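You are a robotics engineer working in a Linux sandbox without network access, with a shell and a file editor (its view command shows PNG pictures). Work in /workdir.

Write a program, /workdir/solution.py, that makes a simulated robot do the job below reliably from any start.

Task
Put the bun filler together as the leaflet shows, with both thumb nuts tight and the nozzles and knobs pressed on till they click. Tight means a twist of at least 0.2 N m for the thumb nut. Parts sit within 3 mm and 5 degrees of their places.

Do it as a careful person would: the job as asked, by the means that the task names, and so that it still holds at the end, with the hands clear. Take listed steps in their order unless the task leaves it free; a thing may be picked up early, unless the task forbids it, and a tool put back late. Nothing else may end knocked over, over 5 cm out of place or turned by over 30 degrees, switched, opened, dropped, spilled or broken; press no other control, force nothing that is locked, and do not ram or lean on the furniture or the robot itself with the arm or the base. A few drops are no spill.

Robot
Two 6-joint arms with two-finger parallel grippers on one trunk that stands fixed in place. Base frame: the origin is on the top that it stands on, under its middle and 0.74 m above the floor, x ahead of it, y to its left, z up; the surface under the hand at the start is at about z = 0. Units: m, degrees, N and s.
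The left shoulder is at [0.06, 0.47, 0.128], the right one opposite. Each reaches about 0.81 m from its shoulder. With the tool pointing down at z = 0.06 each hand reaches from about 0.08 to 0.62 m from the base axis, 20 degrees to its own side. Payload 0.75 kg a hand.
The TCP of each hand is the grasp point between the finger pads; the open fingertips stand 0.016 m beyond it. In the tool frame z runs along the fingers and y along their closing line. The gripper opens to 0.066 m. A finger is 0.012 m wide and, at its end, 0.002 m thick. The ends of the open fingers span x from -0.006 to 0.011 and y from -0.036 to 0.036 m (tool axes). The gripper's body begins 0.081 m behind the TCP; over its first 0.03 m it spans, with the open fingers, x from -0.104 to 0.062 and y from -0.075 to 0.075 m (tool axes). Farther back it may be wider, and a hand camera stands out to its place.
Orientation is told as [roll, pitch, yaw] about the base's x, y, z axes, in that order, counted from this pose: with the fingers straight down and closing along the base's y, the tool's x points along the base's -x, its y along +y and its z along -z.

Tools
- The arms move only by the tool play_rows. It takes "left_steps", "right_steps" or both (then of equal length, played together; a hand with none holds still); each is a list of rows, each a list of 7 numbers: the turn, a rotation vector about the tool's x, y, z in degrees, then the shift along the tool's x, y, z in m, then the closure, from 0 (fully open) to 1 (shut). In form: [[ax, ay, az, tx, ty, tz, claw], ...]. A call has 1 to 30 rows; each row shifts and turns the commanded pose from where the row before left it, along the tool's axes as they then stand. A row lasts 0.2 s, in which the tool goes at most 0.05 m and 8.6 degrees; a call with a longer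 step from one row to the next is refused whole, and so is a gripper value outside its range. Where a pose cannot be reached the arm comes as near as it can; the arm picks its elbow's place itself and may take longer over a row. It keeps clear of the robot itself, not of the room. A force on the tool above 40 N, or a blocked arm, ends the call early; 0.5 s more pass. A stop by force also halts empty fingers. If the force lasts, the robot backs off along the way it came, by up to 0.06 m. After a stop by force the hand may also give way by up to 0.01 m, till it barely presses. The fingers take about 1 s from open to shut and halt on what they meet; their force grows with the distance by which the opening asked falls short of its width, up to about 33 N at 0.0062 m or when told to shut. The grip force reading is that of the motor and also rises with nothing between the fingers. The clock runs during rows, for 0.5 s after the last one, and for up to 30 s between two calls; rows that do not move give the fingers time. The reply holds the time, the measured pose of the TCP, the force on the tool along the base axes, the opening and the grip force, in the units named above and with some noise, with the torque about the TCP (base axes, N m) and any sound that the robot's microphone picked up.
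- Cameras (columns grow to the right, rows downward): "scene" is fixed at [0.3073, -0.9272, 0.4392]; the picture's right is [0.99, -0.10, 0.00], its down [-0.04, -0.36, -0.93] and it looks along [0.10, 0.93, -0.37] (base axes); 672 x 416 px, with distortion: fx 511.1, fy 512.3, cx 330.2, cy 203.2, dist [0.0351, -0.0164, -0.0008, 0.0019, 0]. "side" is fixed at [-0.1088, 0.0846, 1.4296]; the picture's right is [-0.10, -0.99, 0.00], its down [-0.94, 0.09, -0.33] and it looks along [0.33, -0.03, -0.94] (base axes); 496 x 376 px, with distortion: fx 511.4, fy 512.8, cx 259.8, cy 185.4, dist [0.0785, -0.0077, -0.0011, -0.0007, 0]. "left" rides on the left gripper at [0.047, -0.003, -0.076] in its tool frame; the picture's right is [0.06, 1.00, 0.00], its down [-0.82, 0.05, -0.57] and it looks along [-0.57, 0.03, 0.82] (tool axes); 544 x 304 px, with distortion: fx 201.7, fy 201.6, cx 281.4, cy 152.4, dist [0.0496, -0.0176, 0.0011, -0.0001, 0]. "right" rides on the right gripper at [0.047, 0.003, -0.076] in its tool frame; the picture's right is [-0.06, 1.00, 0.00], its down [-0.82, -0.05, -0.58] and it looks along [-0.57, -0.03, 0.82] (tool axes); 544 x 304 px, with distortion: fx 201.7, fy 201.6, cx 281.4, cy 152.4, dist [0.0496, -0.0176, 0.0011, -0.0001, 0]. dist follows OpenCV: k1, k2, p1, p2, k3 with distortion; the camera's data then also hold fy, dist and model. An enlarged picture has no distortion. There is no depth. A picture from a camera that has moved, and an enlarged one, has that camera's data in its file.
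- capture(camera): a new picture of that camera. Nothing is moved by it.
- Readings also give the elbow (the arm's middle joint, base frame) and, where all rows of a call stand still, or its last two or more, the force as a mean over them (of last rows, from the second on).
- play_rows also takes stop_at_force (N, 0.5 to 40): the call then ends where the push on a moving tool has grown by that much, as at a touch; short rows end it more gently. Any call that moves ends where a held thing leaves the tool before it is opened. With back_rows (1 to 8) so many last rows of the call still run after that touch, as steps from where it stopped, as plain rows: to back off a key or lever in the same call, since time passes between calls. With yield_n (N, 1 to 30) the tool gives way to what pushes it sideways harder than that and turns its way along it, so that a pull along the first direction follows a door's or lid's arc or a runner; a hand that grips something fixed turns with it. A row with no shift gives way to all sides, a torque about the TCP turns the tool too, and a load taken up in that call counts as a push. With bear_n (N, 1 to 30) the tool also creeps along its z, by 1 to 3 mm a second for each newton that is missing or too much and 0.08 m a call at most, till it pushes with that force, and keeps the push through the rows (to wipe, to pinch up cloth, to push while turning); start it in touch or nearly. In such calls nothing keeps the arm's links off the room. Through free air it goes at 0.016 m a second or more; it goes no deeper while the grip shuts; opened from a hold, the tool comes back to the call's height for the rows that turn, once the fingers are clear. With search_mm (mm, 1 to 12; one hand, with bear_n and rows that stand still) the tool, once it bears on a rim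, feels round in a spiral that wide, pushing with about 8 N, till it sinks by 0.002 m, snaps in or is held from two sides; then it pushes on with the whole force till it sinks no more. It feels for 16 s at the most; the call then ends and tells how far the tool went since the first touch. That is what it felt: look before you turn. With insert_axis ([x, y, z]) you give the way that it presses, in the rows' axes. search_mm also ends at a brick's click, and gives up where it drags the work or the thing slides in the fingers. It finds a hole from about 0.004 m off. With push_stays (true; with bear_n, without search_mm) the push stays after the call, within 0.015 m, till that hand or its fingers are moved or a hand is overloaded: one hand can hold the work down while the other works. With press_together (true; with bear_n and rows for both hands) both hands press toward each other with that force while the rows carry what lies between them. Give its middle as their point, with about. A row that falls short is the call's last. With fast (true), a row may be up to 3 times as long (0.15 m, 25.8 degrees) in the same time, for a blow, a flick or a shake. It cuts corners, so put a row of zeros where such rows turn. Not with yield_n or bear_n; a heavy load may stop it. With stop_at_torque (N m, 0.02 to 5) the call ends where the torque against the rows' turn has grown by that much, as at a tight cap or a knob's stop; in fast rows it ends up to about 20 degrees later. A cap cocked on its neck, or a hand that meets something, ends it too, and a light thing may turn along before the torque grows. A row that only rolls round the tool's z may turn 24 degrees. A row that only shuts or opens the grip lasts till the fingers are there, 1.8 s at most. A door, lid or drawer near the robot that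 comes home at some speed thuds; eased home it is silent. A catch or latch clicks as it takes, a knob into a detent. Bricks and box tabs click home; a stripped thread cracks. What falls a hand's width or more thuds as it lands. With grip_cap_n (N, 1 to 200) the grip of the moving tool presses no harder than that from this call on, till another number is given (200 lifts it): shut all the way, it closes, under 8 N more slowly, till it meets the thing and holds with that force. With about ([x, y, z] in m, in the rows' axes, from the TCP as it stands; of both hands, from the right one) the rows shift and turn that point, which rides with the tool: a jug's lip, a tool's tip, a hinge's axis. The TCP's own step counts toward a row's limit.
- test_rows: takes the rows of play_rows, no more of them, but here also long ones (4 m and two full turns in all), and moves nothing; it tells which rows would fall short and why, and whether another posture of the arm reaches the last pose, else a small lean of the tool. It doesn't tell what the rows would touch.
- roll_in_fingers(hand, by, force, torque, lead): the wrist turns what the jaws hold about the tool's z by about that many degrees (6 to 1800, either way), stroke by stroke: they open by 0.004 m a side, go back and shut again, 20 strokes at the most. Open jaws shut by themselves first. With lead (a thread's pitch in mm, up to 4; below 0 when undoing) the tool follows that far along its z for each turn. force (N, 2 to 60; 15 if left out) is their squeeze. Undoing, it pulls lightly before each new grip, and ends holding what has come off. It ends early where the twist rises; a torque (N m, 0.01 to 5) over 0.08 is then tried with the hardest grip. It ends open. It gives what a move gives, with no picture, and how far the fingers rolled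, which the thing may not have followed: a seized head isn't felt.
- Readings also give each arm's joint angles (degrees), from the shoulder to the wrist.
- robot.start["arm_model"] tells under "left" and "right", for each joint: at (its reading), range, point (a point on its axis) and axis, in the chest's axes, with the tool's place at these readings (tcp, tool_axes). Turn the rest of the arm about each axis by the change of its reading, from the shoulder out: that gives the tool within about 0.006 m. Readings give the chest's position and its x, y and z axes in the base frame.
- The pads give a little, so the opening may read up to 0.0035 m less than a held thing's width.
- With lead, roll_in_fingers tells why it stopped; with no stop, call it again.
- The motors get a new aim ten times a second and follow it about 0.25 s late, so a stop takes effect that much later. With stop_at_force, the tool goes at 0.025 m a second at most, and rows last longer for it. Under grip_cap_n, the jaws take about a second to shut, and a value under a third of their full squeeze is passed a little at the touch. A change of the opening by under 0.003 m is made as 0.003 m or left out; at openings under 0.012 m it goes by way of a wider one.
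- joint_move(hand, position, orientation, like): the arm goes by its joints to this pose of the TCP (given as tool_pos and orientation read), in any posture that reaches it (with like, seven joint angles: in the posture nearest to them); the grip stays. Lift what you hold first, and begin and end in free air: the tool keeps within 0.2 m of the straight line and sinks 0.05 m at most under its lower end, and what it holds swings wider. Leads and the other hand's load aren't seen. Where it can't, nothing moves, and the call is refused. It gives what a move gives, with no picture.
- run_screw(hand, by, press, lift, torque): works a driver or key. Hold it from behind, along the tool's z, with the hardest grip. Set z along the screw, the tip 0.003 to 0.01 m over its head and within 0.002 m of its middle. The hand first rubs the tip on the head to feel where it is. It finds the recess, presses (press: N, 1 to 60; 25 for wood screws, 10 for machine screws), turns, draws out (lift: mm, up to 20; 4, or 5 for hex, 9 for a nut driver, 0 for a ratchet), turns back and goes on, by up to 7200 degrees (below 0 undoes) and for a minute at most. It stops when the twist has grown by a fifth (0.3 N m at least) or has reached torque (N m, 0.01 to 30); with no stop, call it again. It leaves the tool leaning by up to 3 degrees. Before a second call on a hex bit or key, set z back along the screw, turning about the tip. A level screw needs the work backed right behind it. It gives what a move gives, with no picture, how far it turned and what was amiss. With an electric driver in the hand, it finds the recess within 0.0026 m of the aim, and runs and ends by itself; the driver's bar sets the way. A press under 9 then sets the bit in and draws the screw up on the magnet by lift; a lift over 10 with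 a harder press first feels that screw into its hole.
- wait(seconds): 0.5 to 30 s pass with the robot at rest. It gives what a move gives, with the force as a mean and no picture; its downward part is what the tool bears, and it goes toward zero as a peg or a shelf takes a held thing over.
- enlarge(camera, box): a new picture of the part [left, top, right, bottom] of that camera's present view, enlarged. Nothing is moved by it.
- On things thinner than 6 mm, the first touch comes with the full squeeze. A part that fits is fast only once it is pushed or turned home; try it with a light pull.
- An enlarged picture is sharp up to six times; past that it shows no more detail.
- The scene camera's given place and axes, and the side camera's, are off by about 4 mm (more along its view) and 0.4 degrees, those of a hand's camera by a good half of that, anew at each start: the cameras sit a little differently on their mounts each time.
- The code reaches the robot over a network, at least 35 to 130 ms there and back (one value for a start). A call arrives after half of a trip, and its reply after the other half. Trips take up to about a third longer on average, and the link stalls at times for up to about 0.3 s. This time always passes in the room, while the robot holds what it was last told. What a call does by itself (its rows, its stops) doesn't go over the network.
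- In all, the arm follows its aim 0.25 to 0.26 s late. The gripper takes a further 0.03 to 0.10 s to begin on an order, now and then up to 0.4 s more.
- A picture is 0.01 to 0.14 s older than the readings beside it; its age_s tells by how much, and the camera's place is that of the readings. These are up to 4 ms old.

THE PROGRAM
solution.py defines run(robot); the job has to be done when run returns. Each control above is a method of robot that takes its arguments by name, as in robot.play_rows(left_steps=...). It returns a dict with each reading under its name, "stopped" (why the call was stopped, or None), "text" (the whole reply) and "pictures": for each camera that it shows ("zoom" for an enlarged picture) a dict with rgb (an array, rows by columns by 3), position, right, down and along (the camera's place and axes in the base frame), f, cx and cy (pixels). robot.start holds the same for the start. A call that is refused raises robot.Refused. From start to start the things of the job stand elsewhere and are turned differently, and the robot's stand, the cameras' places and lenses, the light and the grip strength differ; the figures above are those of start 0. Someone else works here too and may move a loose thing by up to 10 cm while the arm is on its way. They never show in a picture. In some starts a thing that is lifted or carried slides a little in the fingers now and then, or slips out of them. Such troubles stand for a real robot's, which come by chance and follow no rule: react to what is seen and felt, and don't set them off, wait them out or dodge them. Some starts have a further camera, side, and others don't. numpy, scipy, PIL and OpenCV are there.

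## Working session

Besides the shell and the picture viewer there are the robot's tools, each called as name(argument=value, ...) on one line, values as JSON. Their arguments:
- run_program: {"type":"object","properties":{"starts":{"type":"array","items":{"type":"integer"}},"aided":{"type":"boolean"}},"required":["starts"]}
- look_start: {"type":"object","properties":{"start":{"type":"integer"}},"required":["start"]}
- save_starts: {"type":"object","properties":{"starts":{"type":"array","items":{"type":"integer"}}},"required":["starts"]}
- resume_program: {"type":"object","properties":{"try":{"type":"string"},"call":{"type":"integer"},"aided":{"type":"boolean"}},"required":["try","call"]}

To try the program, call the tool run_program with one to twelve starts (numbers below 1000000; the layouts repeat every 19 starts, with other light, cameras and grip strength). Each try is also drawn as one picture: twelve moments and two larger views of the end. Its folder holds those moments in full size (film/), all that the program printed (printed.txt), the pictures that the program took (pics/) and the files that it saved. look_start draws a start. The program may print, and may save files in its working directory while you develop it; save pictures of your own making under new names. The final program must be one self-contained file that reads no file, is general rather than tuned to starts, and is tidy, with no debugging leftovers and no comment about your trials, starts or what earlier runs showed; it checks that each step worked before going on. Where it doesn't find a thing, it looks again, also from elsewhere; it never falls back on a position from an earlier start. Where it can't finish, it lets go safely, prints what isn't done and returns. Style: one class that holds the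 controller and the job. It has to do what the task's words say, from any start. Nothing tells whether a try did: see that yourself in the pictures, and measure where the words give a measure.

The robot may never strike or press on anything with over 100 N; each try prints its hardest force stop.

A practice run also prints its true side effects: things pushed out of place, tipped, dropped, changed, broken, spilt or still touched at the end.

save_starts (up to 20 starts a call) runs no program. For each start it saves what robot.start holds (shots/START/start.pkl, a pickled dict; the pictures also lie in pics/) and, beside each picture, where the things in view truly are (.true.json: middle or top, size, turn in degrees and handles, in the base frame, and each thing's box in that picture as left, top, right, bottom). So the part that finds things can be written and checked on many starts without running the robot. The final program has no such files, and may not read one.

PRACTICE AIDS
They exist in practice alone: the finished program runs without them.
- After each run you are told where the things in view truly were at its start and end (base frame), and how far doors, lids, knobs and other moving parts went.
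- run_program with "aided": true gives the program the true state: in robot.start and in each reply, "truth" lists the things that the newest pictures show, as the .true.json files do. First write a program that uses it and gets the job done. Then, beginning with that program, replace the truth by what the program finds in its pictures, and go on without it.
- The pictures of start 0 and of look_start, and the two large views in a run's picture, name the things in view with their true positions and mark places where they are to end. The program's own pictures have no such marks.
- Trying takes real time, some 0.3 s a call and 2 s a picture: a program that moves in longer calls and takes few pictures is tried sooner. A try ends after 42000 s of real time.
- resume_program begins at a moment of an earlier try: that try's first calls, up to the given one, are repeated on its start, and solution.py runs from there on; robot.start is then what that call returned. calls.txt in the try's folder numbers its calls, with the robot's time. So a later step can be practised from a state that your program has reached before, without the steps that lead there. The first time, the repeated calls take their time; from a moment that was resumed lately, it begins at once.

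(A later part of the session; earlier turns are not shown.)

```bash
cd /workdir; cat src/c_vision.py src/d_motion.py
```

```text
# ---------------------------------------------------------------- seeing
#
# A view is a camera's pose, its tiles (enlarged pictures) and the bodies, as (shapes, pose),
# that may stand in its way.

def tile_of(picture):
    rgb = cv2.GaussianBlur(picture["rgb"].astype(np.float32), (0, 0), 0.7)
    gain = 1 / (32 * (cv2.blur(rgb.mean(2), (25, 25))[..., None] + 30))
    gx, gy = (cv2.Scharr(rgb, cv2.CV_32F, *order) * gain for order in ((1, 0), (0, 1)))
    return Record(rgb=rgb, gx=gx, gy=gy, f=float(picture["f"]), size=np.array(rgb.shape[1::-1]),
                  centre=np.array([picture["cx"], picture["cy"]]) - 0.5,
                  noise=1.5 * float(np.median(np.abs(gx[::3, ::3]))), maps={})


def camera_pose(picture):
    u, _, v = np.linalg.svd(np.c_[picture["right"], picture["down"], picture["along"]])
    return pose(u @ v, picture["position"])


def pixels(tile, points):
    """Where points, given in the camera's frame, fall in the tile, and whether they do."""
    uv = points[..., :2] / np.maximum(points[..., 2:], 1e-3) * tile.f + tile.centre
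    return uv, ((uv > 2) & (uv < tile.size - 3)).all(-1) & (points[..., Z] > 0.02)


def in_sight(eye, points, bodies):
    free = np.ones(len(points), bool)
    for shapes, T in bodies:
        back = inverse(T)
        local_eye, local = moved(back, eye[None])[0], moved(back, points)
        for shape in shapes:
            free[free] = ~shape.hides(local_eye, local[free])
    return free


def outline(view, shapes, T, bodies=()):
    """Points, tangents and weights, in the body's frame, of the edges that the view shows."""
    eye = (inverse(T) @ view.pose)[:3, 3]
    points, tangents, normals, weights = map(np.concatenate, zip(*(shape.edges(eye) for shape in shapes)))
    keep = weights > 0
    lifted = points[keep] + 0.15 * MM * normals[keep] + 0.3 * MM * unit(eye - points[keep])
    keep[keep] = in_sight(view.pose[:3, 3], moved(T, lifted), [*view.bodies, (shapes, T), *bodies])
    return points[keep], tangents[keep], weights[keep]


def edge_map(tile, slack):
    """For eight directions, how well an edge of that direction shows within slack pixels."""
    if slack not in tile.maps:
        xx, yy, xy = (cv2.GaussianBlur(a.sum(2), (0, 0), 0.8)
                      for a in (tile.gx * tile.gx, tile.gy * tile.gy, tile.gx * tile.gy))
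        c, s = xx - yy, 2 * xy
        power = np.hypot(c, s) + 1e-12
        strength = power / (power + 6 * np.median(power[::3, ::3]))
        disc = cv2.getStructuringElement(cv2.MORPH_ELLIPSE, (2 * slack + 1,) * 2)
        layers = []
        for angle in np.arange(8, dtype=np.float32) * np.float32(np.pi / 4):
            agreeing = strength * np.maximum((c * np.cos(angle) + s * np.sin(angle)) / power, 0) ** 2
            layers.append(cv2.GaussianBlur(cv2.dilate(agreeing, disc), (0, 0), 0.5 + slack / 2))
        tile.maps[slack] = np.array(layers) - 0.6 * np.roll(layers, 4, 0)
    return tile.maps[slack]


def match(view, tile, slack, poses, edges, most=120):
    """How well an outline agrees with the picture at each of many poses."""
    points, tangents, weights = (a[::len(a) // most + 1].astype(np.float32) for a in edges)
    relative = (inverse(view.pose) @ poses).astype(np.float32)
    points, tangents = moved(relative, points), tangents @ np.swapaxes(relative[:, :3, :3], 1, 2)
    uv, inside = pixels(tile, points)
    along = tangents[..., :2] * points[..., 2:] - points[..., :2] * tangents[..., 2:]
    layer = np.round(np.arctan2(along[..., X], -along[..., Y]) * 8 / np.pi).astype(int) % 8
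    uv = np.where(inside[..., None], uv + 0.5, 0).astype(int)
    scores = np.where(inside, edge_map(tile, slack)[layer, uv[..., Y], uv[..., X]], 0.1)
    return scores @ weights / (weights.sum() + 1e-9)


def probe(view, tile, T, edges, reach):
    """The picture's edges that cross each outline point's normal within reach pixels."""
    points, tangents, weights = edges
    relative = inverse(view.pose) @ T
    seen = moved(relative, points)
    uv, keep = pixels(tile, seen)
    along = pixels(tile, moved(relative, points + 1e-4 * tangents))[0] - uv
    keep &= length(along) * seen[:, Z] > 0.2e-4 * tile.f
    if not keep.any():
        return None
    uv, along = uv[keep], unit(along[keep])
    across = np.c_[-along[:, Y], along[:, X]]
    steps = np.arange(-reach - 1, reach + 2)
    rakes = [((uv + side * along)[:, None] + steps[:, None] * across[:, None]).astype(np.float32)
             for side in (-1.3, 0, 1.3)]
    gx, gy = (sum(cv2.remap(g, rake, None, cv2.INTER_LINEAR) for rake in rakes) / 5.2 for g in (tile.gx, tile.gy))
    slope, skew = (length(gx * d[:, X, None, None] + gy * d[:, Y, None, None]) for d in (across, along))
    left, middle, right = slope[:, :-2], slope[:, 1:-1], slope[:, 2:]
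    power = np.maximum(middle - 1.3 * skew[:, 1:-1] - 0.8 * tile.noise, 0) ** 2
    trust = ((middle > left) & (middle >= right)) * power / (power + (2 * tile.noise + 0.002) ** 2)
    trust *= 0.7 + 0.3 * middle / (middle.max(1, keepdims=True) + 1e-9)
    offset = steps[1:-1] + (0.5 * (right - left) / np.maximum(2 * middle - left - right, 1e-9)).clip(-1, 1)
    best = np.argsort(-trust, 1)[:, :4]
    return Record(view=view, tile=tile, points=points[keep], weights=weights[keep], across=across,
                  found=(uv * across).sum(1)[:, None] + np.take_along_axis(offset, best, 1),
                  trust=np.take_along_axis(trust, best, 1))


def fit(view, shapes, guess, spread, bodies=(), start=None, reaches=(8, 4, 3)):
    """Fits a body, expected at guess with covariance spread, to the view's edges.

    Returns its pose, the information that the picture gave, the share of its outline that was
    found (quality) and how much outline there was to look for (extent).
    """
    T, prior = guess if start is None else start, np.linalg.inv(spread)
    for reach in reaches:
        edges = outline(view, shapes, T, bodies)
        probes = [p for tile in view.tiles for p in [probe(view, tile, T, edges, reach)] if p]
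        if not probes:
            return Record(pose=guess, information=np.zeros((6, 6)), quality=0, extent=0, probes=[])
        for blur in np.geomspace(reach / 2, max(reach / 5, 0.7), 6):
            relative = inverse(view.pose) @ T
            information, pull = np.zeros((6, 6)), np.zeros(6)
            for p in probes:
                seen = moved(relative, p.points)
                miss = p.found - (pixels(p.tile, seen)[0] * p.across).sum(1)[:, None]
                share = p.trust * np.exp(-0.5 * (miss / blur) ** 2)
                p.hit, total = share.max(1), share.sum(1)
                weight = p.weights * total / (total + 0.25) / (2 * blur) ** 2
                depth = np.maximum(seen[:, 2:], 0.02)
                rate = np.c_[p.across, -(p.across * seen[:, :2] / depth).sum(1)] * p.tile.f / depth
                rate = rate @ relative[:3, :3]
                rate = np.c_[rate, np.cross(p.points, rate)]
                information += rate.T @ (rate * weight[:, None])
                pull += rate.T @ (weight * (share * miss).sum(1) / (total + 1e-12))
            T = T @ twist(np.linalg.solve(information + prior, pull - prior @ untwist(inverse(guess) @ T)))
    extent = sum(p.weights.sum() for p in probes)
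    return Record(pose=T, information=information, extent=extent, probes=probes,
                  quality=sum(p.weights @ p.hit for p in probes) / (extent + 4))


def seek(view, shapes, guess, spread, bodies=(), slacks=(5, 2)):
    """Like fit, for a body that may be many pixels from where it is expected."""
    random, root = np.random.default_rng(0), np.linalg.cholesky(spread)
    tile, starts = view.tiles[0], [guess]
    for number, slack in enumerate(slacks):
        kept = []
        for start in starts:
            edges = outline(view, shapes, start, bodies)
            trials = start @ twist(random.normal(size=(1500 // len(starts), 6)) @ root.T * 0.3 ** number)
            kept += list(trials[np.argsort(-match(view, tile, slack, trials, edges))[:4 // len(starts)]])
        starts = kept
    fits = [fit(view, shapes, guess, spread, bodies, start) for start in [guess] + starts]
    return max(fits, key=lambda found: found.quality)


def sweep(view, shapes, stance, corners, step, turns, slack, count):
    """The likeliest poses of a big body that stands on the table somewhere between two corners."""
    x, y = (a.ravel() for a in np.meshgrid(*(np.arange(low, high, step) for low, high in zip(*corners))))
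    poses, scores = [], []
    for turn in turns:
        standing = spin(Z, turn) @ stance
        edges = outline(Record(pose=view.pose, bodies=[]), shapes, shift(x.mean(), y.mean(), 0) @ standing)
        trials = shift(x, y, 0) @ standing
        score = match(view, view.tiles[0], slack, trials, edges, 70)
        poses.append(trials[score.argmax()])
        scores.append(score.max())
    return [poses[i] for i in np.argsort(scores)[::-1][:count]]


def table_doubt(kind, T, millimetres):
    """Covariance of a part that rests on the table about so many mm from T."""
    round_from_above = kind.turned and abs(T[Z, Z]) > 0.9
    level = inverse(T) @ pose(place=(T @ lift(kind.height / 2))[:3, 3])
    return doubt((millimetres, millimetres, 1.5), (0.5, 0.5, 0.05 if round_from_above else millimetres), level)


def at_rest(kind, T):
    """The resting pose nearest to T that has the part's grip in the same place."""
    stance = kind.stances[np.abs(kind.stances[:, Z, Z] - T[Z, Z]).argmin()]
    if not kind.turned:
        stance = spin(Z, heading(T)) @ stance
    elif abs(stance[Z, Z]) < 0.9:
        stance = spin(Z, np.arctan2(T[Y, Z], T[X, Z])) @ stance
    return pose(stance[:3, :3], (T @ lift(kind.grip))[:3, 3]) @ lift(-kind.grip)


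# ---------------------------------------------------------------- the controller and the job

class BunFillerAssembler:

    def __init__(self, robot):
        self.robot = robot
        self.reply = robot.start
        self.arms = {hand: Record(command=self.read_pose(hand), claw=0.0, held=None, hold=None,
                                  direction=np.zeros(6), drift=np.zeros(3), offset=np.zeros(6),
                                  mount=inverse(self.read_pose(hand)) @ camera_pose(robot.start["pictures"][hand]))
                     for hand in HANDS}
        self.base = self.leaflet = None
        self.things = []
        self.clutter = np.zeros((0, 3))

    # ------------------------------------------------------------ readings

    def read_pose(self, hand):
        axes = Rotation.from_euler("xyz", self.reply[hand + "_orientation"], degrees=True).as_matrix()
        return pose(axes, self.reply[hand + "_tool_pos"]) @ DOWN

    def joints(self, hand):
        return joints_for(hand, self.read_pose(hand)) + self.arms[hand].offset

    def tool(self, hand):
        return tool_at(hand, self.joints(hand))

    def opening(self, hand):
        return self.reply[hand + "_gripper_width"]

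    def held_pose(self, hand):
        return self.tool(hand) @ self.arms[hand].hold

    def tip(self, hand):
        """The point of the tool that leads: the foot of what it holds, else the grip."""
        arm = self.arms[hand]
        return (arm.hold if arm.held else GRIP)[:3, 3]

    # ------------------------------------------------------------ moving

    def play(self, hand, commands, rest=1, **options):
        """Sends the tool through these commanded poses.  True if nothing stopped it."""
        arm, rows = self.arms[hand], []
        for target in commands:
            step = untwist(inverse(arm.command) @ target)
            pieces = int(max(length(step[:3]) / 0.048, length(step[3:]) / (8.4 * DEG))) + 1
            for piece in np.diff(np.linspace(0, 1, pieces + 1)):
                rows.append([*(piece * step[3:] / DEG), *(piece * step[:3]), arm.claw])
                step[:3] = step[:3] @ twist(piece * step)[:3, :3]
            arm.command = target
        rows = np.array(rows + [[0] * 6 + [arm.claw]] * rest, float).tolist()
        for first in range(0, len(rows), 30):
            self.reply = self.robot.play_rows(**{hand + "_steps": rows[first:first + 30]}, **options)
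            if self.reply["stopped"]:
                arm.command, arm.direction = self.read_pose(hand), np.zeros(6)
                return False
        return True

    def follow(self, hand, postures, push=0, **options):
        """Goes through true joint angles, leading each joint by what friction holds back.

        With a push (N), the joints are also led by what they give when the tool bears down so hard.
        """
        arm, before, commands = self.arms[hand], self.joints(hand), []
        for q in postures:
            arm.direction = np.clip(arm.direction + (q - before) / (0.1 * DEG), -1, 1)
            give = joint_give(hand, q, self.tip(hand))
            if push:
                arm.direction = np.where(np.abs(give) > 0.03 * DEG, np.sign(give), arm.direction)
            commands.append(q - arm.offset - joint_lag(hand, q, arm.direction) + push * give)
            before = q
        return self.play(hand, shift(*-arm.drift) @ tool_at(hand, commands), **options)

    def drive(self, hand, path, speed=1.0, free=True, **options):
        """Follows a path of joint angles smoothly; in free air it learns from where it ends."""
        arm = self.arms[hand]
        path = np.vstack([self.joints(hand), path])
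        tools = tool_at(hand, path)
        steps = untwist(inverse(tools[:-1]) @ tools[1:])
        cost = np.maximum(length(steps[:, :3]) / 0.04, length(steps[:, 3:]) / (7.5 * DEG)) / speed
        clock = np.r_[0, np.cumsum(cost + 1e-9)]
        count = int(clock[-1] + 1.2 * min(np.sqrt(clock[-1]), 2) + 0.8) or 1
        pace = np.minimum(np.minimum(np.arange(count) + 1, (count - np.arange(count)) * 0.6), 2)
        times = np.cumsum(pace) / pace.sum() * clock[-1]
        if not self.follow(hand, np.transpose([np.interp(times, clock, joint) for joint in path.T]), **options):
            return False
        if free:
            miss = (self.tool(hand) - tools[-1])[:3] @ np.r_[self.tip(hand), 1]
            arm.drift = np.clip(arm.drift + 0.5 * miss.clip(-4 * MM, 4 * MM), -12 * MM, 12 * MM)
        return True

    @staticmethod
    def line(hand, start, end):
        """Joint angles along the straight way between two tool poses."""
        step = untwist(inverse(start) @ end)
        count = int(max(length(step[:3]) / 0.008, length(step[3:]) / (4 * DEG))) + 1
        return joints_for(hand, start @ twist(np.outer(np.arange(1, count + 1) / count, step)))

    def glide(self, hand, target, speed=0.4, **options):
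        return self.drive(hand, self.line(hand, self.tool(hand), target), speed, **options)

    def settle(self, hand, target, within, tries=5):
        """Glides to a pose and trims it until the tip is within so many mm, across and up."""
        for _ in range(tries):
            if not self.glide(hand, target):
                return False
            miss = (self.tool(hand) - target)[:3] @ np.r_[self.tip(hand), 1] / MM
            if length(miss[:2]) < within[0] and abs(miss[Z]) < within[1]:
                return True
        return False

    def set_opening(self, hand, opening, rest=1):
        self.arms[hand].claw = float(np.clip(1 - opening / FULL_OPENING, 0, 1))
        return self.play(hand, [], rest)

    # ------------------------------------------------------------ keeping clear

    def pose_of(self, thing):
        return self.base @ thing.pose if thing.state == "seated" else thing.pose

    def bodies(self, without=()):
        """Everything known to stand on the table, as (shapes, pose)."""
        found = [(thing.kind.shapes, self.pose_of(thing)) for thing in self.things
                 if thing.state != "held" and not any(thing is other for other in without)]
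        found += [(STANDS, np.eye(4))]
        found += [(BASE, self.base)] if self.base is not None else []
        return found + ([(LEAFLET_ROOM, self.leaflet)] if self.leaflet is not None else [])

    def gaps(self, cloud, without=(), far=0.04):
        """How far each point is from all that stands on the table, up to far."""
        gap = np.full(cloud.shape[:-1], far)
        low, high = cloud.reshape(-1, 3).min(0) - far, cloud.reshape(-1, 3).max(0) + far
        for shapes, T in self.bodies(without):
            for shape in shapes:
                corners = moved(T, shape.box)
                if (corners.min(0) < high).all() and (corners.max(0) > low).all():
                    near = ((cloud > corners.min(0) - far) & (cloud < corners.max(0) + far)).all(-1)
                    gap[near] = np.minimum(gap[near], shape.distance(moved(inverse(T), cloud[near])))
        if len(self.clutter):
            near = cloud[..., Z] < CLUTTER_HEIGHT + far
            aside = cKDTree(self.clutter[:, :2]).query(cloud[near][:, :2], distance_upper_bound=far)[0]
            gap[near] = np.minimum(gap[near], np.maximum(aside, cloud[near][:, Z] - CLUTTER_HEIGHT))
        return gap

    def clearance(self, hand, q, points, without=()):
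        """For each posture, the least gap between the room and the forearm or the tool's points."""
        elbow, wrist, tool = arm_frames(hand, q)
        share = np.linspace(0, 0.6, 5)[:, None]
        forearm = wrist[:, None, :3, 3] * (1 - share) + elbow[:, None, :3, 3] * share
        cloud = moved(tool, points)
        return np.min([self.gaps(cloud, without).min(1), cloud[:, points[:, Z] < -0.04, Z].min(1),
                       self.gaps(forearm, without, 0.08).min(1) - 0.04], 0)

    def carried_points(self, hand):
        arm = self.arms[hand]
        points = hand_points(self.opening(hand))
        return np.vstack([points, moved(arm.hold, arm.held.kind.skin[::3])]) if arm.held else points

    def raised(self, hand, T, height):
        """Postures that take the tool straight up to height, drawn in where the arm is too short."""
        up = shift(0, 0, np.linspace(0, max(height - T[Z, 3], 0), 8)[1:]) @ T
        wrist = up[:, :3, 3] - up[:, :3, Z] * HAND_LENGTH - SHOULDER[hand]
        reach = max(length(T[:3, 3] - T[:3, Z] * HAND_LENGTH - SHOULDER[hand]), 0.58)
        excess = length(wrist[:, :2]) - np.sqrt(np.maximum(reach ** 2 - wrist[:, Z] ** 2, 0))
        up[:, :2, 3] -= unit(wrist[:, :2]) * np.maximum(excess, 0)[:, None]
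        return np.clip(joints_for(hand, up), JOINT_LOW - 4 * DEG, JOINT_HIGH + 4 * DEG)

    def travel(self, hand, goal, without=()):
        """Takes the tool to a pose by the shortest of several ways that is clear."""
        other = HANDS[hand == "left"]
        if length(self.tool(other)[:2, 3] - self.home(other)[:2, 3]) > 0.05:
            self.move_clear(other, self.home(other))
        return self.move_clear(hand, goal, without)

    def move_clear(self, hand, goal, without=()):
        start, points = self.tool(hand), self.carried_points(hand)
        first, last = self.joints(hand), joints_for(hand, goal)
        ways = [[first, last]]
        for via in ([], [joints_for(hand, self.home(hand))]):
            for height in (0.14, 0.2, 0.26, 0.32)[2 * len(via):]:
                ways.append([first, *self.raised(hand, start, height), *via,
                             *self.raised(hand, goal, height)[::-1], last])
        best = None
        for way in map(np.array, ways):
            run = np.r_[0, np.cumsum((np.abs(np.diff(way, axis=0)) * (0.6, 0.6, 0.4, 0.2, 0.2, 0.1)).max(1) + 1e-9)]
            at = np.linspace(0, run[-1], int(run[-1] / 0.012) + 2)
            path = np.transpose([np.interp(at, run, joint) for joint in way.T])
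            gap = self.clearance(hand, path, points, without)
            low = moved(tool_at(hand, path), points)[..., Z].min(1)
            short = 0
            for have, want in ((gap, 0.025), (low, 0.04)):
                need = np.minimum(0.6 * have[0] + 0.12 * at, 0.6 * have[-1] + 0.12 * at[::-1]).clip(max=want)
                short = max(short, (need - have)[1:].max())
            if best is None or short < best[0] - MM:
                best = short, path
            if short <= 0:
                break
        return self.drive(hand, best[1][1:], 0.8 if self.arms[hand].held else 1.0)

    @staticmethod
    def home(hand):
        side = np.sign(SHOULDER[hand][Y])
        return shift(0.29, 0.38 * side, 0.27) @ spin(Z, -20 * DEG * side) @ DOWN
```

```bash
cd /workdir; cat src/e_looking.py src/g_planning.py src/h_handling.py
```

```text
    # ------------------------------------------------------------ looking

    def enlarge(self, camera, box):
        return self.robot.enlarge(camera=camera, box=[int(round(edge)) for edge in box])["pictures"]["zoom"]

    def look(self, camera, focus=None, wide=True):
        """A view with a tile of the whole picture and one that just holds the focus points."""
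        lens = self.robot.start["pictures"][camera]
        size = np.array(lens["rgb"].shape[1::-1])
        boxes = [(0, 0, *size)] if wide else []
        if focus is not None:
            seen = moved(inverse(self.camera(camera)), focus)
            uv = seen[:, :2] / np.maximum(seen[:, 2:], 0.02) * lens["f"] + (lens["cx"], lens["cy"])
            half = np.clip((uv.max(0) - uv.min(0)) / 2 + 14, (60, 40), size / 2)
            middle = np.clip((uv.max(0) + uv.min(0)) / 2, half, size - half)
            boxes.append((*(middle - half), *(middle + half)))
        tiles = [tile_of(self.enlarge(camera, box)) for box in boxes]
        fingers = [([FINGER], self.tool(hand) @ T) for hand in HANDS for T in finger_poses(self.opening(hand))]
        return Record(camera=camera, pose=self.camera(camera), tiles=tiles, bodies=fingers)

    def camera(self, camera):
        if camera in HANDS:
            return self.tool(camera) @ self.arms[camera].mount
        return camera_pose(self.robot.start["pictures"][camera])

    def viewpoints(self, hand, point, distance, tilts=(-20, 0, 15, 30), margin=0.035):
        """Clear postures from which the hand's camera sees the point, just past the fingertips."""
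        tilt, turn = (a.ravel() * DEG for a in np.meshgrid(tilts, np.arange(0, 360, 15)))
        sight = self.arms[hand].mount[:3, 3] + distance * np.array([-0.27, 0, 0.96])
        q = joints_for(hand, shift(*point) @ spin(Z, turn) @ spin(Y, -tilt) @ DOWN @ shift(*-sight))
        q = q[joint_room(q) > 4 * DEG]
        q = q[self.clearance(hand, q, hand_points(FULL_OPENING)) > margin]
        return q[tool_at(hand, q)[:, Z, 3] > 0.06]

    # ------------------------------------------------------------ calibrating

    def measure_mount(self, hand):
        """Places the hand's camera by where it sees the open fingertips."""
        arm, tool = self.arms[hand], self.tool(hand)
        view = self.look(hand, moved(tool, OPEN_FINGERTIPS[0].edges(None)[0]))
        view.bodies = []
        found = seek(view, OPEN_FINGERTIPS, tool, doubt(4, 0.2))
        if found.quality > 0.7:
            arm.mount = inverse(found.pose) @ view.pose
        return found.quality > 0.7

    def find_standing(self, views, shapes, stance, corners, turns):
        """The place on the table that most of the views agree on for a big body, or None."""
        votes = []
        for view in views:
            fits = []
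            for T in sweep(view, shapes, stance, corners, 0.01, turns, 4, 4):
                eye = doubt(5, 3 if view.camera in HANDS else 0.4, inverse(T) @ view.pose)
                fits.append(seek(view, shapes, T, eye + doubt((8, 8, 0.1), (0.05, 0.05, 3), inverse(stance))))
            found = max(fits, key=lambda f: f.quality * np.sqrt(f.extent))
            votes.append((found.quality * np.sqrt(found.extent), found.pose @ inverse(stance), found.quality))

        def support(T):
            gaps = [untwist(inverse(T) @ other) for _, other, _ in votes]
            return sum(vote[0] for vote, gap in zip(votes, gaps) if length(gap[:2]) < 0.05 and abs(gap[5]) < 0.2)

        _, T, quality = max(votes, key=lambda vote: support(vote[1]))
        return shift(*T[:2, 3], 0) @ spin(Z, heading(T)) if quality > 0.25 else None

    def calibrate(self):
        """Finds each arm's joint offsets and camera mount, and the base, from views of the base."""
        spread = np.r_[np.tile(np.r_[np.array([1, 0.7, 0.7, 2.5, 2, 2.5]) * DEG, [0.5 * MM] * 3, [0.3 * DEG] * 3], 2),
                       12 * MM, 12 * MM, 3 * DEG]
        state, covariance, sightings = np.zeros(27), np.diag(spread ** 2), []
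        base, mounts = self.base, {hand: self.arms[hand].mount for hand in HANDS}

        def unpack(x, hand):
            own = x[..., 12 * HANDS.index(hand):][..., :12]
            return (own[..., :6], GRIP @ twist(own[..., 6:]) @ inverse(GRIP) @ mounts[hand],
                    base @ shift(x[..., 24], x[..., 25], 0) @ spin(Z, x[..., 26]))

        def misfit(hand, q, seen):
            offset, mount, where = unpack(np.vstack([state, state + 1e-6 * np.eye(27)]), hand)
            miss = untwist(inverse(tool_at(hand, q + offset) @ mount @ seen) @ where)
            return miss[0], (miss[1:] - miss[0]).T / 1e-6

        for hand in HANDS:
            visited = []
            for number in range(12):
                q = self.calibration_posture(hand, number, visited)
                if q is None:
                    continue
                visited.append(q)
                self.travel(hand, tool_at(hand, q))
                view = self.look(hand, moved(self.base, BASE_FEATURES))
                q = joints_for(hand, self.read_pose(hand))
                rates = misfit(hand, q, inverse(view.pose) @ self.base)[1]
                expected = rates @ covariance @ rates.T + doubt(2, 0.5)
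                found = seek(view, BASE, self.base, expected, [b for b in self.bodies() if b[0] is not BASE])
                if found.quality < 0.25 or found.extent < 300:
                    continue
                seen = inverse(view.pose) @ found.pose
                noise = 2 * np.linalg.inv(found.information + np.eye(6)) + doubt(0.4, 0.1, inverse(seen))
                sightings.append((hand, q, seen, np.linalg.inv(noise)))
                for _ in range(5):
                    information, pull = np.diag(spread ** -2), -state / spread ** 2
                    for *sighting, weight in sightings:
                        miss, rates = misfit(*sighting)
                        weight = weight / (1 + (miss @ weight @ miss / 15 if len(sightings) > 2 else 0))
                        information, pull = information + rates.T @ weight @ rates, pull - rates.T @ weight @ miss
                    covariance = np.linalg.inv(information)
                    state = state + covariance @ pull
                for name, arm in self.arms.items():
                    arm.offset, arm.mount, self.base = unpack(state, name)
                if sum(sighting[0] == hand for sighting in sightings) >= 9:
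                    break

    def calibration_posture(self, hand, number, visited):
        """A posture that sees the base and is as unlike those visited as can be."""
        aims = moved(self.base, np.array([(0.06, 0, 0.04), (0, 0, 0.05)]))
        distances = ((0.32, 0.28), (0.26, 0.3), (0.17, 0.21, 0.25))[min(number // 2, 2)]
        q = np.vstack([self.viewpoints(hand, aim, distance) for aim in aims for distance in distances])
        if not len(q):
            return None
        weight = np.array([3, 2, 1.5, 1.5, 1.5, 0.6])
        travel = length((q - self.joints(hand)) * weight)
        novelty = np.min([length((q - other) * weight) for other in visited], 0) if visited else 0
        return q[np.argmax(novelty - 0.3 * travel)]

    def get_bearings(self):
        fixed = [camera for camera in ("scene", "side") if camera in self.robot.start["pictures"]]
        for hand in HANDS:
            self.set_opening(hand, FULL_OPENING)
            self.measure_mount(hand)
        views = [self.look(hand) for hand in HANDS]
        for hand in HANDS:
            self.move_clear(hand, self.home(hand))
        middle = np.array([(x, y, z) for x in (0.2, 0.75) for y in (-0.35, 0.4) for z in (0, 0.2)])
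        views = [self.look(camera, middle, wide=False) for camera in fixed] + views
        self.base = self.find_standing(views, BASE, np.eye(4), ((0.26, -0.22), (0.54, 0.26)),
                                       np.arange(0, 360, 6) * DEG)
        self.leaflet = self.find_standing(views, LEAFLET_BOARD, LEAFLET_LEAN, ((0.42, -0.3), (0.7, 0.3)),
                                          np.arange(-30, 31, 3) * DEG)
        self.calibrate()

    # ------------------------------------------------------------ choosing grasps
    #
    # A site is a pose of the part, with the heights that it is lifted through there.  A hold is a
    # hand and the angle between that hand and the part's axis; it stays the same during a move.

    @staticmethod
    def site(kind, place, heights=(0, 0.025), care=1.0, swing=0):
        turns = np.arange(0, 360, 15 if kind.turned else 180) * DEG
        tools = place @ spin(Z, turns)[:, None] @ kind.holds
        tilt = np.arctan2(-tools[..., Z, X], -tools[..., Z, Z]) / DEG
        usable = (tilt > -45) & (tilt < 55) & (np.abs(tools[..., Z, Y]) < 0.1)
        around = pose(place=place[:3, 3])
        ways = lift(np.array(heights))[:, None] @ around @ spin(Z, np.unique([-swing, 0, swing])) @ inverse(around)
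        ways = ways.reshape(-1, 4, 4)
        costs = np.full((2, *usable.shape), np.inf)
        for cost, hand in zip(costs, HANDS):
            q = joints_for(hand, ways[:, None] @ tools[usable])
            strain = (np.maximum(42 - q[..., 2].min(0) / DEG, 0) / 12) ** 2 + (np.abs(q[..., 5]).max(0) / 2.4) ** 4
            strain += np.maximum(8 - joint_room(q).min(0) / DEG, 0) ** 2 / 25
            strain += care * (np.where(tilt[usable] < 0, 1.5, 1) * (tilt[usable] - 3) / 22) ** 2
            cost[usable] = np.where(joint_room(q).min(0) > 1 * DEG, 1 + strain, np.inf)
        return Record(place=place, tools=tools, ways=ways, costs=costs, checked={})

    def best_grasp(self, thing, site, hold):
        """The cost and the tool pose of the best way to have that hold at that site."""
        side, lean = divmod(hold, len(thing.kind.holds))
        costs, hand = site.costs[side, :, lean], HANDS[side]
        points = hand_points(min(thing.kind.width + 0.012, FULL_OPENING))
        best = np.inf, None
        for turn in np.argsort(costs):
            if costs[turn] >= best[0]:
                break
            tools = site.ways @ site.tools[turn, lean]
            gap = self.clearance(hand, joints_for(hand, tools), points, [thing]).min()
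            if gap > 1.5 * MM and moved(tools[0], points)[:, Z].min() > 0.8 * MM:
                cost = costs[turn] + (max(0.014 - gap, 0) / 0.007) ** 2
                best = min(best, (cost, site.tools[turn, lean]), key=lambda option: option[0])
        return best

    def free_places(self, thing, stance, count=14):
        """Poses, well spread over the table, where the thing could be put down with room around it."""
        kind = thing.kind
        turns = np.arange(0, 360 if kind.turned else 180, 30) if stance[Z, Z] ** 2 < 0.9 or not kind.turned else [0]
        middle = shift(*-moved(stance, kind.skin).mean(0) * (1, 1, 0)) @ stance
        spots = np.array([(x, y, 0) for x in np.arange(0.13, 0.5, 0.025) for y in np.arange(-0.4, 0.41, 0.025)])
        places = pose(place=spots)[:, None] @ spin(Z, np.array(turns) * DEG) @ middle
        outline = kind.skin[::len(kind.skin) // 40]
        room = self.gaps(moved(places, outline), [thing], 0.06).min(-1)
        merit = np.minimum(room.max(1), 0.05) - 0.1 * length(spots - (0.26, 0, 0))
        found = []
        for _ in range(count):
            best = merit.argmax()
            found += list(places[best, room[best] > max(0.016, min(room[best].max() - 0.01, 0.035))])
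            merit[length(spots - spots[best]) < 0.07] = -np.inf
        return found

    def seat_site(self, step):
        heights = np.linspace(0, step.gates[0] + 0.022, 4)
        return self.site(step.kind, self.base @ step.seat, heights, 1.5 if step.finish == "set" else 3,
                         20 * DEG * (step.finish == "screw"))

    def plan(self, thing, step):
        """The first move on the cheapest way to the seat, straight or by way of the table."""
        kind = thing.kind
        sites = [self.site(kind, thing.pose, (0, 0.025, 0.05)), self.seat_site(step)]
        best = self.cheapest_way(thing, sites)
        if best is None or best.cost > 6.5:
            nearness = kind.stances[:, Z, Z] - thing.pose[Z, Z]
            sites += [self.site(kind, place) for stance in kind.stances[nearness > -0.1]
                      for place in self.free_places(thing, stance)]
            best = self.cheapest_way(thing, sites)
        return best

    def cheapest_way(self, thing, sites):
        count = len(sites)
        costs = np.array([site.costs.min(1).ravel() for site in sites])
        while True:
            for number, site in enumerate(sites):
                for hold, (cost, _) in site.checked.items():
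                    costs[number, hold] = cost
            graph = np.zeros((count + costs.shape[1],) * 2)
            graph[:count, count:] = np.where(np.isfinite(costs), costs, 0)
            total, after = dijkstra(graph, directed=False, indices=1, return_predecessors=True)
            if not np.isfinite(total[0]):
                return None
            way = [0]
            while way[-1] != 1:
                way.append(after[way[-1]])
            links = [(sites[min(pair)], max(pair) - count) for pair in zip(way, way[1:])]
            if all(hold in site.checked for site, hold in links):
                (source, hold), (target, _) = links[:2]
                return Record(thing=thing, cost=total[0], hand=HANDS[hold // len(thing.kind.holds)],
                              take=source.checked[hold][1], put=target.checked[hold][1],
                              place=None if target is sites[1] else target.place)
            for site, hold in links:
                if hold not in site.checked:
                    site.checked[hold] = self.best_grasp(thing, site, hold)

    # ------------------------------------------------------------ measuring parts

    def locate(self, hand, thing, millimetres):
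        """Looks at a thing on the table and corrects its pose.  False if it is not there."""
        kind = thing.kind
        corners = moved(thing.pose, kind.shapes[0].box)
        view = self.look(hand, np.vstack([corners + millimetres * MM, corners - millimetres * MM]), wide=False)
        spread = table_doubt(kind, thing.pose, millimetres)
        found = seek(view, kind.shapes, thing.pose, spread, self.bodies([thing]))
        if found.quality < 0.35:
            return False
        thing.pose = at_rest(kind, found.pose)
        return True

    def measure_hold(self, hand, view):
        """Corrects where the held part sits in the fingers."""
        arm = self.arms[hand]
        kind, pads = arm.held.kind, inverse(arm.hold) @ GRIP
        found = fit(view, kind.shapes, self.held_pose(hand), doubt((1.2, 0.5, 1.2), (0.7, 2, 0.7), pads))
        slid = seek(view, kind.shapes, self.held_pose(hand), doubt((3, 0.5, 4), (1, 7, 1), pads))
        found = slid if slid.quality > found.quality + 0.06 else found
        if found.quality > 0.3:
            arm.hold = inverse(self.tool(hand)) @ found.pose
        return found.quality > 0.3

    def seated(self):
        return [thing for thing in self.things if thing.state == "seated"]

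    def measure_seat(self, hand, step, view):
        """Where the step's seat is, from the filler as it stands and from the parts that lead there."""
        arm, seated = self.arms[hand], self.seated()
        filler = BASE + [placed(thing.kind.shapes[0], thing.pose) for thing in seated]
        others = [(thing.kind.shapes, thing.pose) for thing in self.things if thing.state == "loose"]
        held = [(arm.held.kind.shapes, self.held_pose(hand))] if arm.held else []
        found = seek(view, filler, self.base, doubt(2, 0.4, step.seat), others + held)
        if found.quality < 0.2:
            return None
        seat, tops = pose(self.base[:3, :3], (found.pose @ step.seat)[:3, 3]), []
        seat = seat @ spin(Z, heading(inverse(self.base) @ found.pose))
        for mate in seated:
            if mate.kind.name == step.mate and length((mate.pose - step.seat)[:2, 3]) < 0.03:
                expected = found.pose @ mate.pose
                bodies = [(thing.kind.shapes, found.pose @ thing.pose) for thing in seated if thing is not mate]
                seen = fit(view, mate.kind.shapes, expected, doubt((0.7, 0.7, 0.2), 0.5), bodies + held)
                tops.append((inverse(seat) @ seen.pose @ lift(mate.kind.height))[:2, 3])
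        if tops:
            turn = np.arctan((tops[1] - tops[0])[Y] / (tops[1] - tops[0])[X]) if len(tops) == 2 else 0
            seat = seat @ shift(*np.mean(tops, 0), 0) @ spin(Z, turn)
        return seat

    def line_up(self, hand, step):
        """Measures the held part and its seat in one picture; gives the seat."""
        kind = step.kind
        corners = kind.shapes[0].box * (1.2, 1.2, 1)
        mouth = self.base @ step.seat @ lift(step.gates[-1])
        view = self.look(hand, np.vstack([moved(self.held_pose(hand), corners), moved(mouth, corners * (1, 1, 0))]))
        self.check_hold(hand)
        self.measure_hold(hand, view)
        seat = self.measure_seat(hand, step, view)
        if seat is None:
            raise RuntimeError("the filler's base is not where it was")
        return seat

    # ------------------------------------------------------------ handling parts

    def check_hold(self, hand):
        arm = self.arms[hand]
        if abs(self.opening(hand) + 1.3 * MM - arm.held.kind.width) > 3.5 * MM:
            name, arm.held.state, arm.held = arm.held.kind.name, "lost", None
            raise RuntimeError(f"the {name} is not between the fingers")

    def pick(self, move):
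        hand, thing, kind = move.hand, move.thing, move.thing.kind
        arm, grasp, expected = self.arms[hand], inverse(thing.pose) @ move.take, thing.pose
        top = moved(thing.pose, kind.skin)[:, Z].max() - (move.take @ GRIP)[Z, 3]
        self.set_opening(hand, kind.width + 0.013)
        self.travel(hand, lift(top + 0.04) @ move.take)
        if not self.locate(hand, thing, 6):
            thing.state = "lost"
            raise RuntimeError(f"the {kind.name} is not where it was")
        self.settle(hand, lift(top + 0.009) @ thing.pose @ grasp, (2, 3), 3)
        self.locate(hand, thing, 1.5)
        self.settle(hand, thing.pose @ grasp, (1.8, 1.3))
        self.set_opening(hand, 0, 2)
        hold = inverse(self.tool(hand)) @ thing.pose
        arm.hold = shift(0, -(hold @ lift(kind.grip))[Y, 3], 0) @ hold
        arm.held, thing.state = thing, "held"
        self.glide(hand, lift(0.025) @ self.tool(hand))
        self.check_hold(hand)
        self.measure_hold(hand, self.look(hand, moved(self.held_pose(hand), kind.shapes[0].box), wide=False))

    def holding_at(self, hand, place, like):
        """The tool pose that has the held part at place, turned as nearly as may be like that pose."""
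        arm = self.arms[hand]
        turn = heading(inverse(place) @ like @ arm.hold)
        if not arm.held.kind.turned:
            turn = np.round(turn / np.pi) * np.pi
        return place @ spin(Z, turn) @ inverse(arm.hold)

    def height(self, hand, place):
        return self.held_pose(hand)[Z, 3] - place[Z, 3]

    def release(self, hand, state, place):
        """Opens the fingers and lifts them clear of the part."""
        arm = self.arms[hand]
        thing, top = arm.held, moved(self.held_pose(hand), arm.held.kind.skin)[:, Z].max()
        self.glide(hand, self.tool(hand), free=False)
        self.set_opening(hand, thing.kind.width + 0.011, 2)
        thing.state, thing.pose, arm.held = state, place, None
        self.glide(hand, lift(top + 0.02 - (self.tool(hand) @ GRIP)[Z, 3]) @ self.tool(hand))

    def put_down(self, move):
        hand = move.hand
        self.travel(hand, lift(0.02) @ self.holding_at(hand, move.place, move.put))
        self.check_hold(hand)
        self.measure_hold(hand, self.look(hand, moved(self.held_pose(hand), move.thing.kind.shapes[0].box), False))
        self.glide(hand, lift(-2.5 * MM) @ self.holding_at(hand, move.place, move.put), 0.2, free=False)
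        self.release(hand, "loose", at_rest(move.thing.kind, self.held_pose(hand)))

    def stir(self, hand, target, radius):
        """Rubs the held part round a small circle while it bears lightly on what stops it."""
        angle = np.arange(1, 13) * np.pi / 3
        radii = radius * np.minimum(np.arange(12)[::-1] / 3, 1)
        circle = shift(radii * np.cos(angle), radii * np.sin(angle), 0) @ target
        self.follow(hand, joints_for(hand, circle), push=1)

    def sink(self, hand, seat, like, level):
        """Lowers the held part to a height over its seat.  False if something holds it up."""
        home = self.holding_at(hand, seat, like)
        while self.height(hand, seat) > max(level, 0) + 2.5 * MM:
            before = self.height(hand, seat)
            goal = max(before - 0.014, level)
            self.glide(hand, lift(goal) @ home, 0.25, free=False)
            if self.height(hand, seat) > max(goal, 0) + 2.5 * MM:
                before = self.height(hand, seat)
                self.stir(hand, lift(max(before - 5 * MM, level)) @ home, 1.5 * MM)
                if self.height(hand, seat) > max(before - 1.5 * MM, max(level, 0) + 2.5 * MM):
                    return False
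        return True

    def insert(self, move, step):
        """Brings the held part over its seat and works it through every gate on the way down."""
        hand, random = move.hand, np.random.default_rng(0)
        self.travel(hand, lift(step.gates[0] + 0.022) @ self.holding_at(hand, self.base @ step.seat, move.put))
        seat = self.line_up(hand, step)
        for gate in step.gates:
            for attempt in range(24):
                aim = shift(*random.normal(size=2) * min(attempt // 3, 3) * 0.4 * MM, 0) @ seat
                self.settle(hand, lift(gate + 4 * MM) @ self.holding_at(hand, aim, move.put), (1.3, 2.5), 3)
                if self.sink(hand, aim, move.put, gate - 6 * MM):
                    break
                self.glide(hand, lift(gate + 0.014) @ self.holding_at(hand, seat, move.put), free=False)
                if attempt % 2:
                    seat = self.line_up(hand, step)
            else:
                raise RuntimeError(f"the {step.kind.name} does not go in")
        return seat
```

```bash
cd /workdir; cat dev/harness.py dev/exp2.py dev/dbg.py mont.py; ls runs/019_start0 runs/019_start0/dbg | head -120; ./lg 019 | tail -40
```

```text
"""Practice harness: logging, overlays, checkpoints."""
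import sys,os,pickle,time,copy,traceback
import core
from dbg import *
class Tap:
    def __init__(s,robot): s._r=robot; s.n=0; s.start=robot.start; s.Refused=robot.Refused; s.t=robot.start.get('time_s',0); s.f=open('log.txt','a',buffering=1); s.texts=open('texts.txt','a',buffering=1)
    def __getattr__(s,k):
        fn=getattr(s._r,k)
        def call(**a):
            r=fn(**a); s.n+=1; s.t=r.get('time_s',s.t)
            if k!='enlarge':
                s.texts.write(f'--- {s.n} {k} {({x:(y if not x.endswith("steps") else len(y)) for x,y in a.items()})}\n{r["text"]}\n')
                if r['stopped']: s.log('STOP',r['stopped'])
            return r
        return call
    def log(s,*a): s.f.write(f'[{s.n} {s.t:.0f}s] '+' '.join(f'{x:.2f}' if isinstance(x,float) else str(x) for x in a)+'\n')
class P(pickle.Pickler):
    def persistent_id(s,o):
        if isinstance(o,Record) and getattr(o,'name',None) in KINDS and KINDS[o.name] is o: return o.name
class U(pickle.Unpickler):
    def persistent_load(s,n): return KINDS[n]
def dump(o,f): P(open(f,'wb')).dump(o)
def load(f): return U(open(f,'rb')).load()
def checkpoint(job,name):
    st={k:v for k,v in vars(job).items() if k not in('robot',) and not callable(v)}
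    dump(dict(st=st,n=job.robot.n,pics=job.robot.start['pictures'],t=job.robot.t),f'ck_{name}.pkl'); job.robot.log('checkpoint',name)
def restore(cls,tap,path,back=0):
    d=load(path); job=cls.__new__(cls); vars(job).update(d['st']); job.robot=tap; job.reply=d['st'].get('reply',tap.start); tap.start=dict(tap.start,pictures=d['pics']); tap.n=d['n']-back; return job
def snap(job,name,im):
    os.makedirs('dbg',exist_ok=True); cv2.imwrite(f'dbg/{job.robot.n:04d}_{name}.jpg',im,[cv2.IMWRITE_JPEG_QUALITY,88])
def slim(view):
    return Record(camera=view.camera,pose=view.pose,fingers=[T for _,T in view.bodies],pics=[t.pic for t in view.tiles])
def fat(v):
    return Record(camera=v.camera,pose=v.pose,bodies=[([FINGER],T) for T in v.fingers],tiles=[tile_of(dict(p,rgb=cv2.imread(p['rgb'])[:,:,::-1]) if isinstance(p['rgb'],str) else p) for p in v.pics])
_tile=core.tile_of
def _tile_of(p):
    t=_tile(p); t.pic=p; return t
core.tile_of=_tile_of
import functools,inspect
class Traced(BunFillerAssembler):
    """Logs what the job does."""
    snaps=True
    def log(s,*a): s.robot.log(*a)
    def trace(s):
        s.__dict__.setdefault('moves',[]); f0=core.__dict__.setdefault('_fit0',core.fit); s0=core.__dict__.setdefault('_seek0',core.seek); depth=[0]
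        def note(f,guess,tag):
            who=inspect.stack(0)[2].function
            if who in('find_standing','calibrate','measure_mount') or who not in SNAP: return
            s.log('  ',who,tag,f'q{f.quality:.2f} e{f.extent:.0f}',show(inverse(guess)@f.pose).round(1))
            if s.snaps and f.probes: snap(s,who+'_'+tag,overlay(f))
        def fit(view,shapes,guess,*a,**k):
            f=f0(view,shapes,guess,*a,**k)
            if not depth[0]: note(f,guess,'fit')
            return f
        def seek(view,shapes,guess,*a,**k):
            depth[0]+=1
            try: f=s0(view,shapes,guess,*a,**k)
            finally: depth[0]-=1
            note(f,guess,'seek'); return f
        core.fit,core.seek=fit,seek
    def drive(s,hand,path,speed=1.0,free=True,**o):
        a=s.arms[hand]; r=dict(h=hand,q0=s.joints(hand),goal=np.array(path[-1]),d0=a.direction.copy(),drift=a.drift.copy(),free=free,t0=s.robot.t,tip=s.tip(hand),held=a.held.kind.name if a.held else None,off=a.offset.copy())
        ok=super().drive(hand,path,speed,free,**o)
        r.update(q=s.joints(hand),d=a.direction.copy(),cmd=a.command.copy(),t=s.robot.t,ok=ok); s.moves.append(r); return ok
    def play(s,hand,*a,**k):
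        ok=super().play(hand,*a,**k)
        x=[l for l in s.reply['text'].split('\n') if l and not l.startswith(('left','right','chest','time'))]
        if x: s.log('TEXT',x)
        return ok
    def where(s,hand,seat): return show(inverse(seat)@s.held_pose(hand))[:3].round(1),'F',s.reply[hand+'_force']
    def settle(s,hand,target,*a,**k):
        n=s.robot.n; ok=super().settle(hand,target,*a,**k); s.log('   settle',ok,s.robot.n-n,((s.tool(hand)-target)[:3]@np.r_[s.tip(hand),1]/MM).round(1)); return ok
    def sink(s,hand,seat,like,level,*a,**k):
        s._seat=seat; ok=super().sink(hand,seat,like,level,*a,**k); s.log('  sink',level/MM,ok,*s.where(hand,seat)); return ok
    def stir(s,hand,*a,**k):
        s.log('   stir from',*s.where(hand,s._seat)); return super().stir(hand,*a,**k)
    def plan(s,thing,step):
        m=super().plan(thing,step); tl=lambda T:int(round(np.arctan2(-T[2,0],-T[2,2])/DEG))
        s.log('PLAN',thing.kind.name,(thing.pose[:3,3]/MM).round(),None if m is None else f'{m.hand} {tl(m.take)}/{tl(m.put)} cost {m.cost:.1f} to {"seat" if m.place is None else (m.place[:3,3]/MM).round()}'); return m
    def measure_hold(s,hand,view):
        ok=super().measure_hold(hand,view); a=s.arms[hand]
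        s.log('   hold',ok,(a.hold@lift(a.held.kind.grip))[:3,3].round(4)/MM,'axis',(np.arcsin(a.hold[:2,2])/DEG).round(1),'w',s.opening(hand)/MM); return ok
SNAP=('locate','measure_hold','measure_seat')
from harness import *
class Exp(Traced):
    def add(s,name,x,y,yaw=0,stance=0):
        k=KINDS[name]; s.things.append(Record(kind=k,pose=shift(x+.003,y+.002,0)@spin(Z,yaw*DEG)@(shift(-.034,0,0) if stance else np.eye(4))@k.stances[stance],state='loose'))
    def seed(s):
        for a in s.arms.values(): a.drift=np.zeros(3)
        for a in (('inlet valve',.282,.111),('inlet valve',.323,-.285),('outlet valve',.475,-.188),('outlet valve',.444,-.332),('barrel',.193,.233),('barrel',.245,.395),('piston',.638,-.284),('piston',.156,-.262),('rod guide',.47,-.263),('rod guide',.513,-.074),('clamp plate',.17,.075,67),('push bar',.381,.266,-153),('lid',.585,.338),('thumb nut',.34,-.228),('nozzle',.169,-.168,114,1)): s.add(*a)
    def do(s,i):
        step=STEPS[i]; s.log('STEP',i,step.kind.name)
        while True:
            m=min((m for t in s.things if t.kind is step.kind and t.state=='loose' for m in [s.plan(t,step)] if m),key=lambda m:m.cost)
            s.pick(m)
            if m.place is None: break
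            s.put_down(m)
        seat=s.insert(m,step)
        if step.finish=='set':
            s.sink(m.hand,seat,m.put,-3*MM); s.release(m.hand,'seated',step.seat)
            snap(s,'done',s.look(m.hand,moved(seat,step.kind.shapes[0].box*1.5),False).tiles[0].pic['rgb'][:,:,::-1])
        return m,seat
    def main(s):
        s.seed()
        for i in range(7): s.do(i); checkpoint(s,i)
from core import *
import sys; sys.path.insert(0,'/workdir')
from mont import mont
np.set_printoptions(precision=2,suppress=True,linewidth=200)
def show(T): x=untwist(T); return np.r_[x[:3]/MM,x[3:]/DEG].round(2)
def overlay(found,k=-1,scale=1,crop=None,gamma=0.7):
    p=found.probes[k]; im=np.ascontiguousarray((255*(p.tile.rgb[:,:,::-1].clip(0,255)/255)**gamma).astype(np.uint8))
    uv=pixels(p.tile,moved(inverse(p.view.pose)@found.pose,p.points))[0]
    if crop: lo,hi=uv.min(0)-10,uv.max(0)+10; scale=min(crop/(hi-lo).max(),5)
    im=cv2.resize(im,None,fx=scale,fy=scale,interpolation=cv2.INTER_CUBIC); uv=(uv+.5)*scale-.5
    for a,h in zip(uv,p.hit): cv2.circle(im,tuple((a*16).round().astype(int)),11,(0,255,0) if h>.4 else (0,0,255),-1,cv2.LINE_AA,4)
    if crop: lo=np.maximum(lo*scale,0).astype(int); im=im[lo[1]:lo[1]+crop,lo[0]:lo[0]+crop]
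    return im
def reading(r,h): return pose(Rotation.from_euler('xyz',r[h+'_orientation'],degrees=True).as_matrix(),r[h+'_tool_pos'])@DOWN
import sys, cv2, numpy as np
def mont(files, out, cols=2, scale=1.0):
    ims=[cv2.imread(f) if isinstance(f,str) else f for f in files]
    ims=[cv2.resize(i,None,fx=scale,fy=scale,interpolation=cv2.INTER_CUBIC if scale>1 else cv2.INTER_AREA) for i in ims]
    h=max(i.shape[0] for i in ims); w=max(i.shape[1] for i in ims)
    rows=(len(ims)+cols-1)//cols
    M=np.zeros((rows*h,cols*w,3),np.uint8)
    for k,i in enumerate(ims):
        M[(k//cols)*h:(k//cols)*h+i.shape[0],(k%cols)*w:(k%cols)*w+i.shape[1]]=i
    cv2.imwrite(out,M)
if __name__=='__main__':
    mont(sys.argv[4:],sys.argv[1],int(sys.argv[2]),float(sys.argv[3]))
runs/019_start0:
calls.txt
ck_0.pkl
ck_1.pkl
ck_2.pkl
ck_3.pkl
ck_4.pkl
ck_5.pkl
dbg
film
film.png
log.txt
moves.pkl
pics
printed.txt
solution.py
texts.txt

runs/019_start0/dbg:
0114_locate_seek.jpg
0117_locate_seek.jpg
0121_measure_hold_fit.jpg
0121_measure_hold_seek.jpg
0124_measure_hold_fit.jpg
0124_measure_hold_seek.jpg
0124_measure_seat_seek.jpg
0132_done.jpg
0135_locate_seek.jpg
0137_locate_seek.jpg
0141_measure_hold_fit.jpg
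0141_measure_hold_seek.jpg
0144_measure_hold_fit.jpg
0144_measure_hold_seek.jpg
0144_measure_seat_seek.jpg
0159_done.jpg
0162_locate_seek.jpg
0164_locate_seek.jpg
0168_measure_hold_fit.jpg
0168_measure_hold_seek.jpg
0171_measure_hold_fit.jpg
0171_measure_hold_seek.jpg
0171_measure_seat_seek.jpg
0179_done.jpg
0182_locate_seek.jpg
0184_locate_seek.jpg
0189_measure_hold_fit.jpg
0189_measure_hold_seek.jpg
0192_measure_hold_fit.jpg
0192_measure_hold_seek.jpg
0192_measure_seat_seek.jpg
0199_done.jpg
0203_locate_seek.jpg
0205_locate_seek.jpg
0209_measure_hold_fit.jpg
0209_measure_hold_seek.jpg
0212_measure_hold_fit.jpg
0212_measure_hold_seek.jpg
0212_measure_seat_seek.jpg
0223_done.jpg
0226_locate_seek.jpg
0230_locate_seek.jpg
0234_measure_hold_fit.jpg
0234_measure_hold_seek.jpg
0236_measure_hold_fit.jpg
0236_measure_hold_seek.jpg
0244_locate_seek.jpg
0246_locate_seek.jpg
0250_measure_hold_fit.jpg
0250_measure_hold_seek.jpg
0253_measure_hold_fit.jpg
0253_measure_hold_seek.jpg
0253_measure_seat_seek.jpg
0265_done.jpg
0268_locate_seek.jpg
0270_locate_seek.jpg
[250 322s] measure_hold fit q0.57 e247 [0.4 0.6 0.1 0.7 -0.4 -0.]
[250 322s] measure_hold seek q0.57 e247 [0.4 0.6 0.1 0.7 -0.4 -0.]
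[250 322s] hold True [2.8 -0.1 10.6] axis [0.4 -0.] w 36.00
[253 327s] measure_hold fit q0.62 e495 [-0.1 -0.3 -0. -0.2 0.2 -0.]
[253 327s] measure_hold seek q0.62 e495 [-0.1 -0.3 -0. -0.2 0.2 -0.]
[253 327s] hold True [2.9 -0.2 10.7] axis [0.1 -0.1] w 36.00
[253 327s] measure_seat seek q0.45 e1074 [0.1 0.5 -0.3 0.1 -0.5 -0.2]
[254 329s] settle True 1 [-1.2 -0.2 -0.3]
[255 330s] stir from [-0.2 0.9 21.5] F [4.4, 3.4, -0.7]
[256 333s] sink 16.00 True [2.1 -1. 8.6] F [-9.4, -11.7, -5.8]
[259 336s] settle False 3 [1.3 0.8 -0.2]
[260 338s] stir from [-0.6 0.7 6.] F [11.9, 12.8, -0.7]
[261 341s] sink 2.00 True [0.8 -0.8 0.7] F [-0.2, 0.2, 2.6]
[261 341s] sink -3.00 True [0.8 -0.8 0.7] F [-0.2, 0.2, 2.6]
[265 345s] checkpoint 5
[265 345s] STEP 6 clamp plate
[265 345s] PLAN clamp plate [173. 77. 0.] right 10/10 cost 2.7 to seat
[268 349s] locate seek q0.82 e269 [-0.5 -1.5 0.5 0. 0.4 -0.5]
[269 351s] settle True 1 [0. -0.1 3.]
[270 351s] locate seek q0.77 e288 [0.3 -0.2 0.2 0. 0.4 -0.]
[272 354s] settle True 2 [-0.2 -0.1 0.5]
[274 358s] STOP stopped in row 4 (right hand): the held thing left the tool; the commanded pose is now the measured one
[274 358s] TEXT ['stopped in row 4 (right hand): the held thing left the tool; the commanded pose is now the measured one']
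[274 358s] Traceback (most recent call last):
 File "solution.py", line 6, in run
 try: job.main()
 ~~~~~~~~^^
 File "/workdir/dev/exp2.py", line 22, in main
 for i in range(7): s.do(i); checkpoint(s,i)
 ~~~~^^^
 File "/workdir/dev/exp2.py", line 12, in do
 s.pick(m)
 ~~~~~~^^^
 File "/workdir/dev/core.py", line 1134, in pick
 self.check_hold(hand)
 ~~~~~~~~~~~~~~~^^^^^^
 File "/workdir/dev/core.py", line 1115, in check_hold
 raise RuntimeError(f"the {name} is not between the fingers")
RuntimeError: the clamp plate is not between the fingers
```

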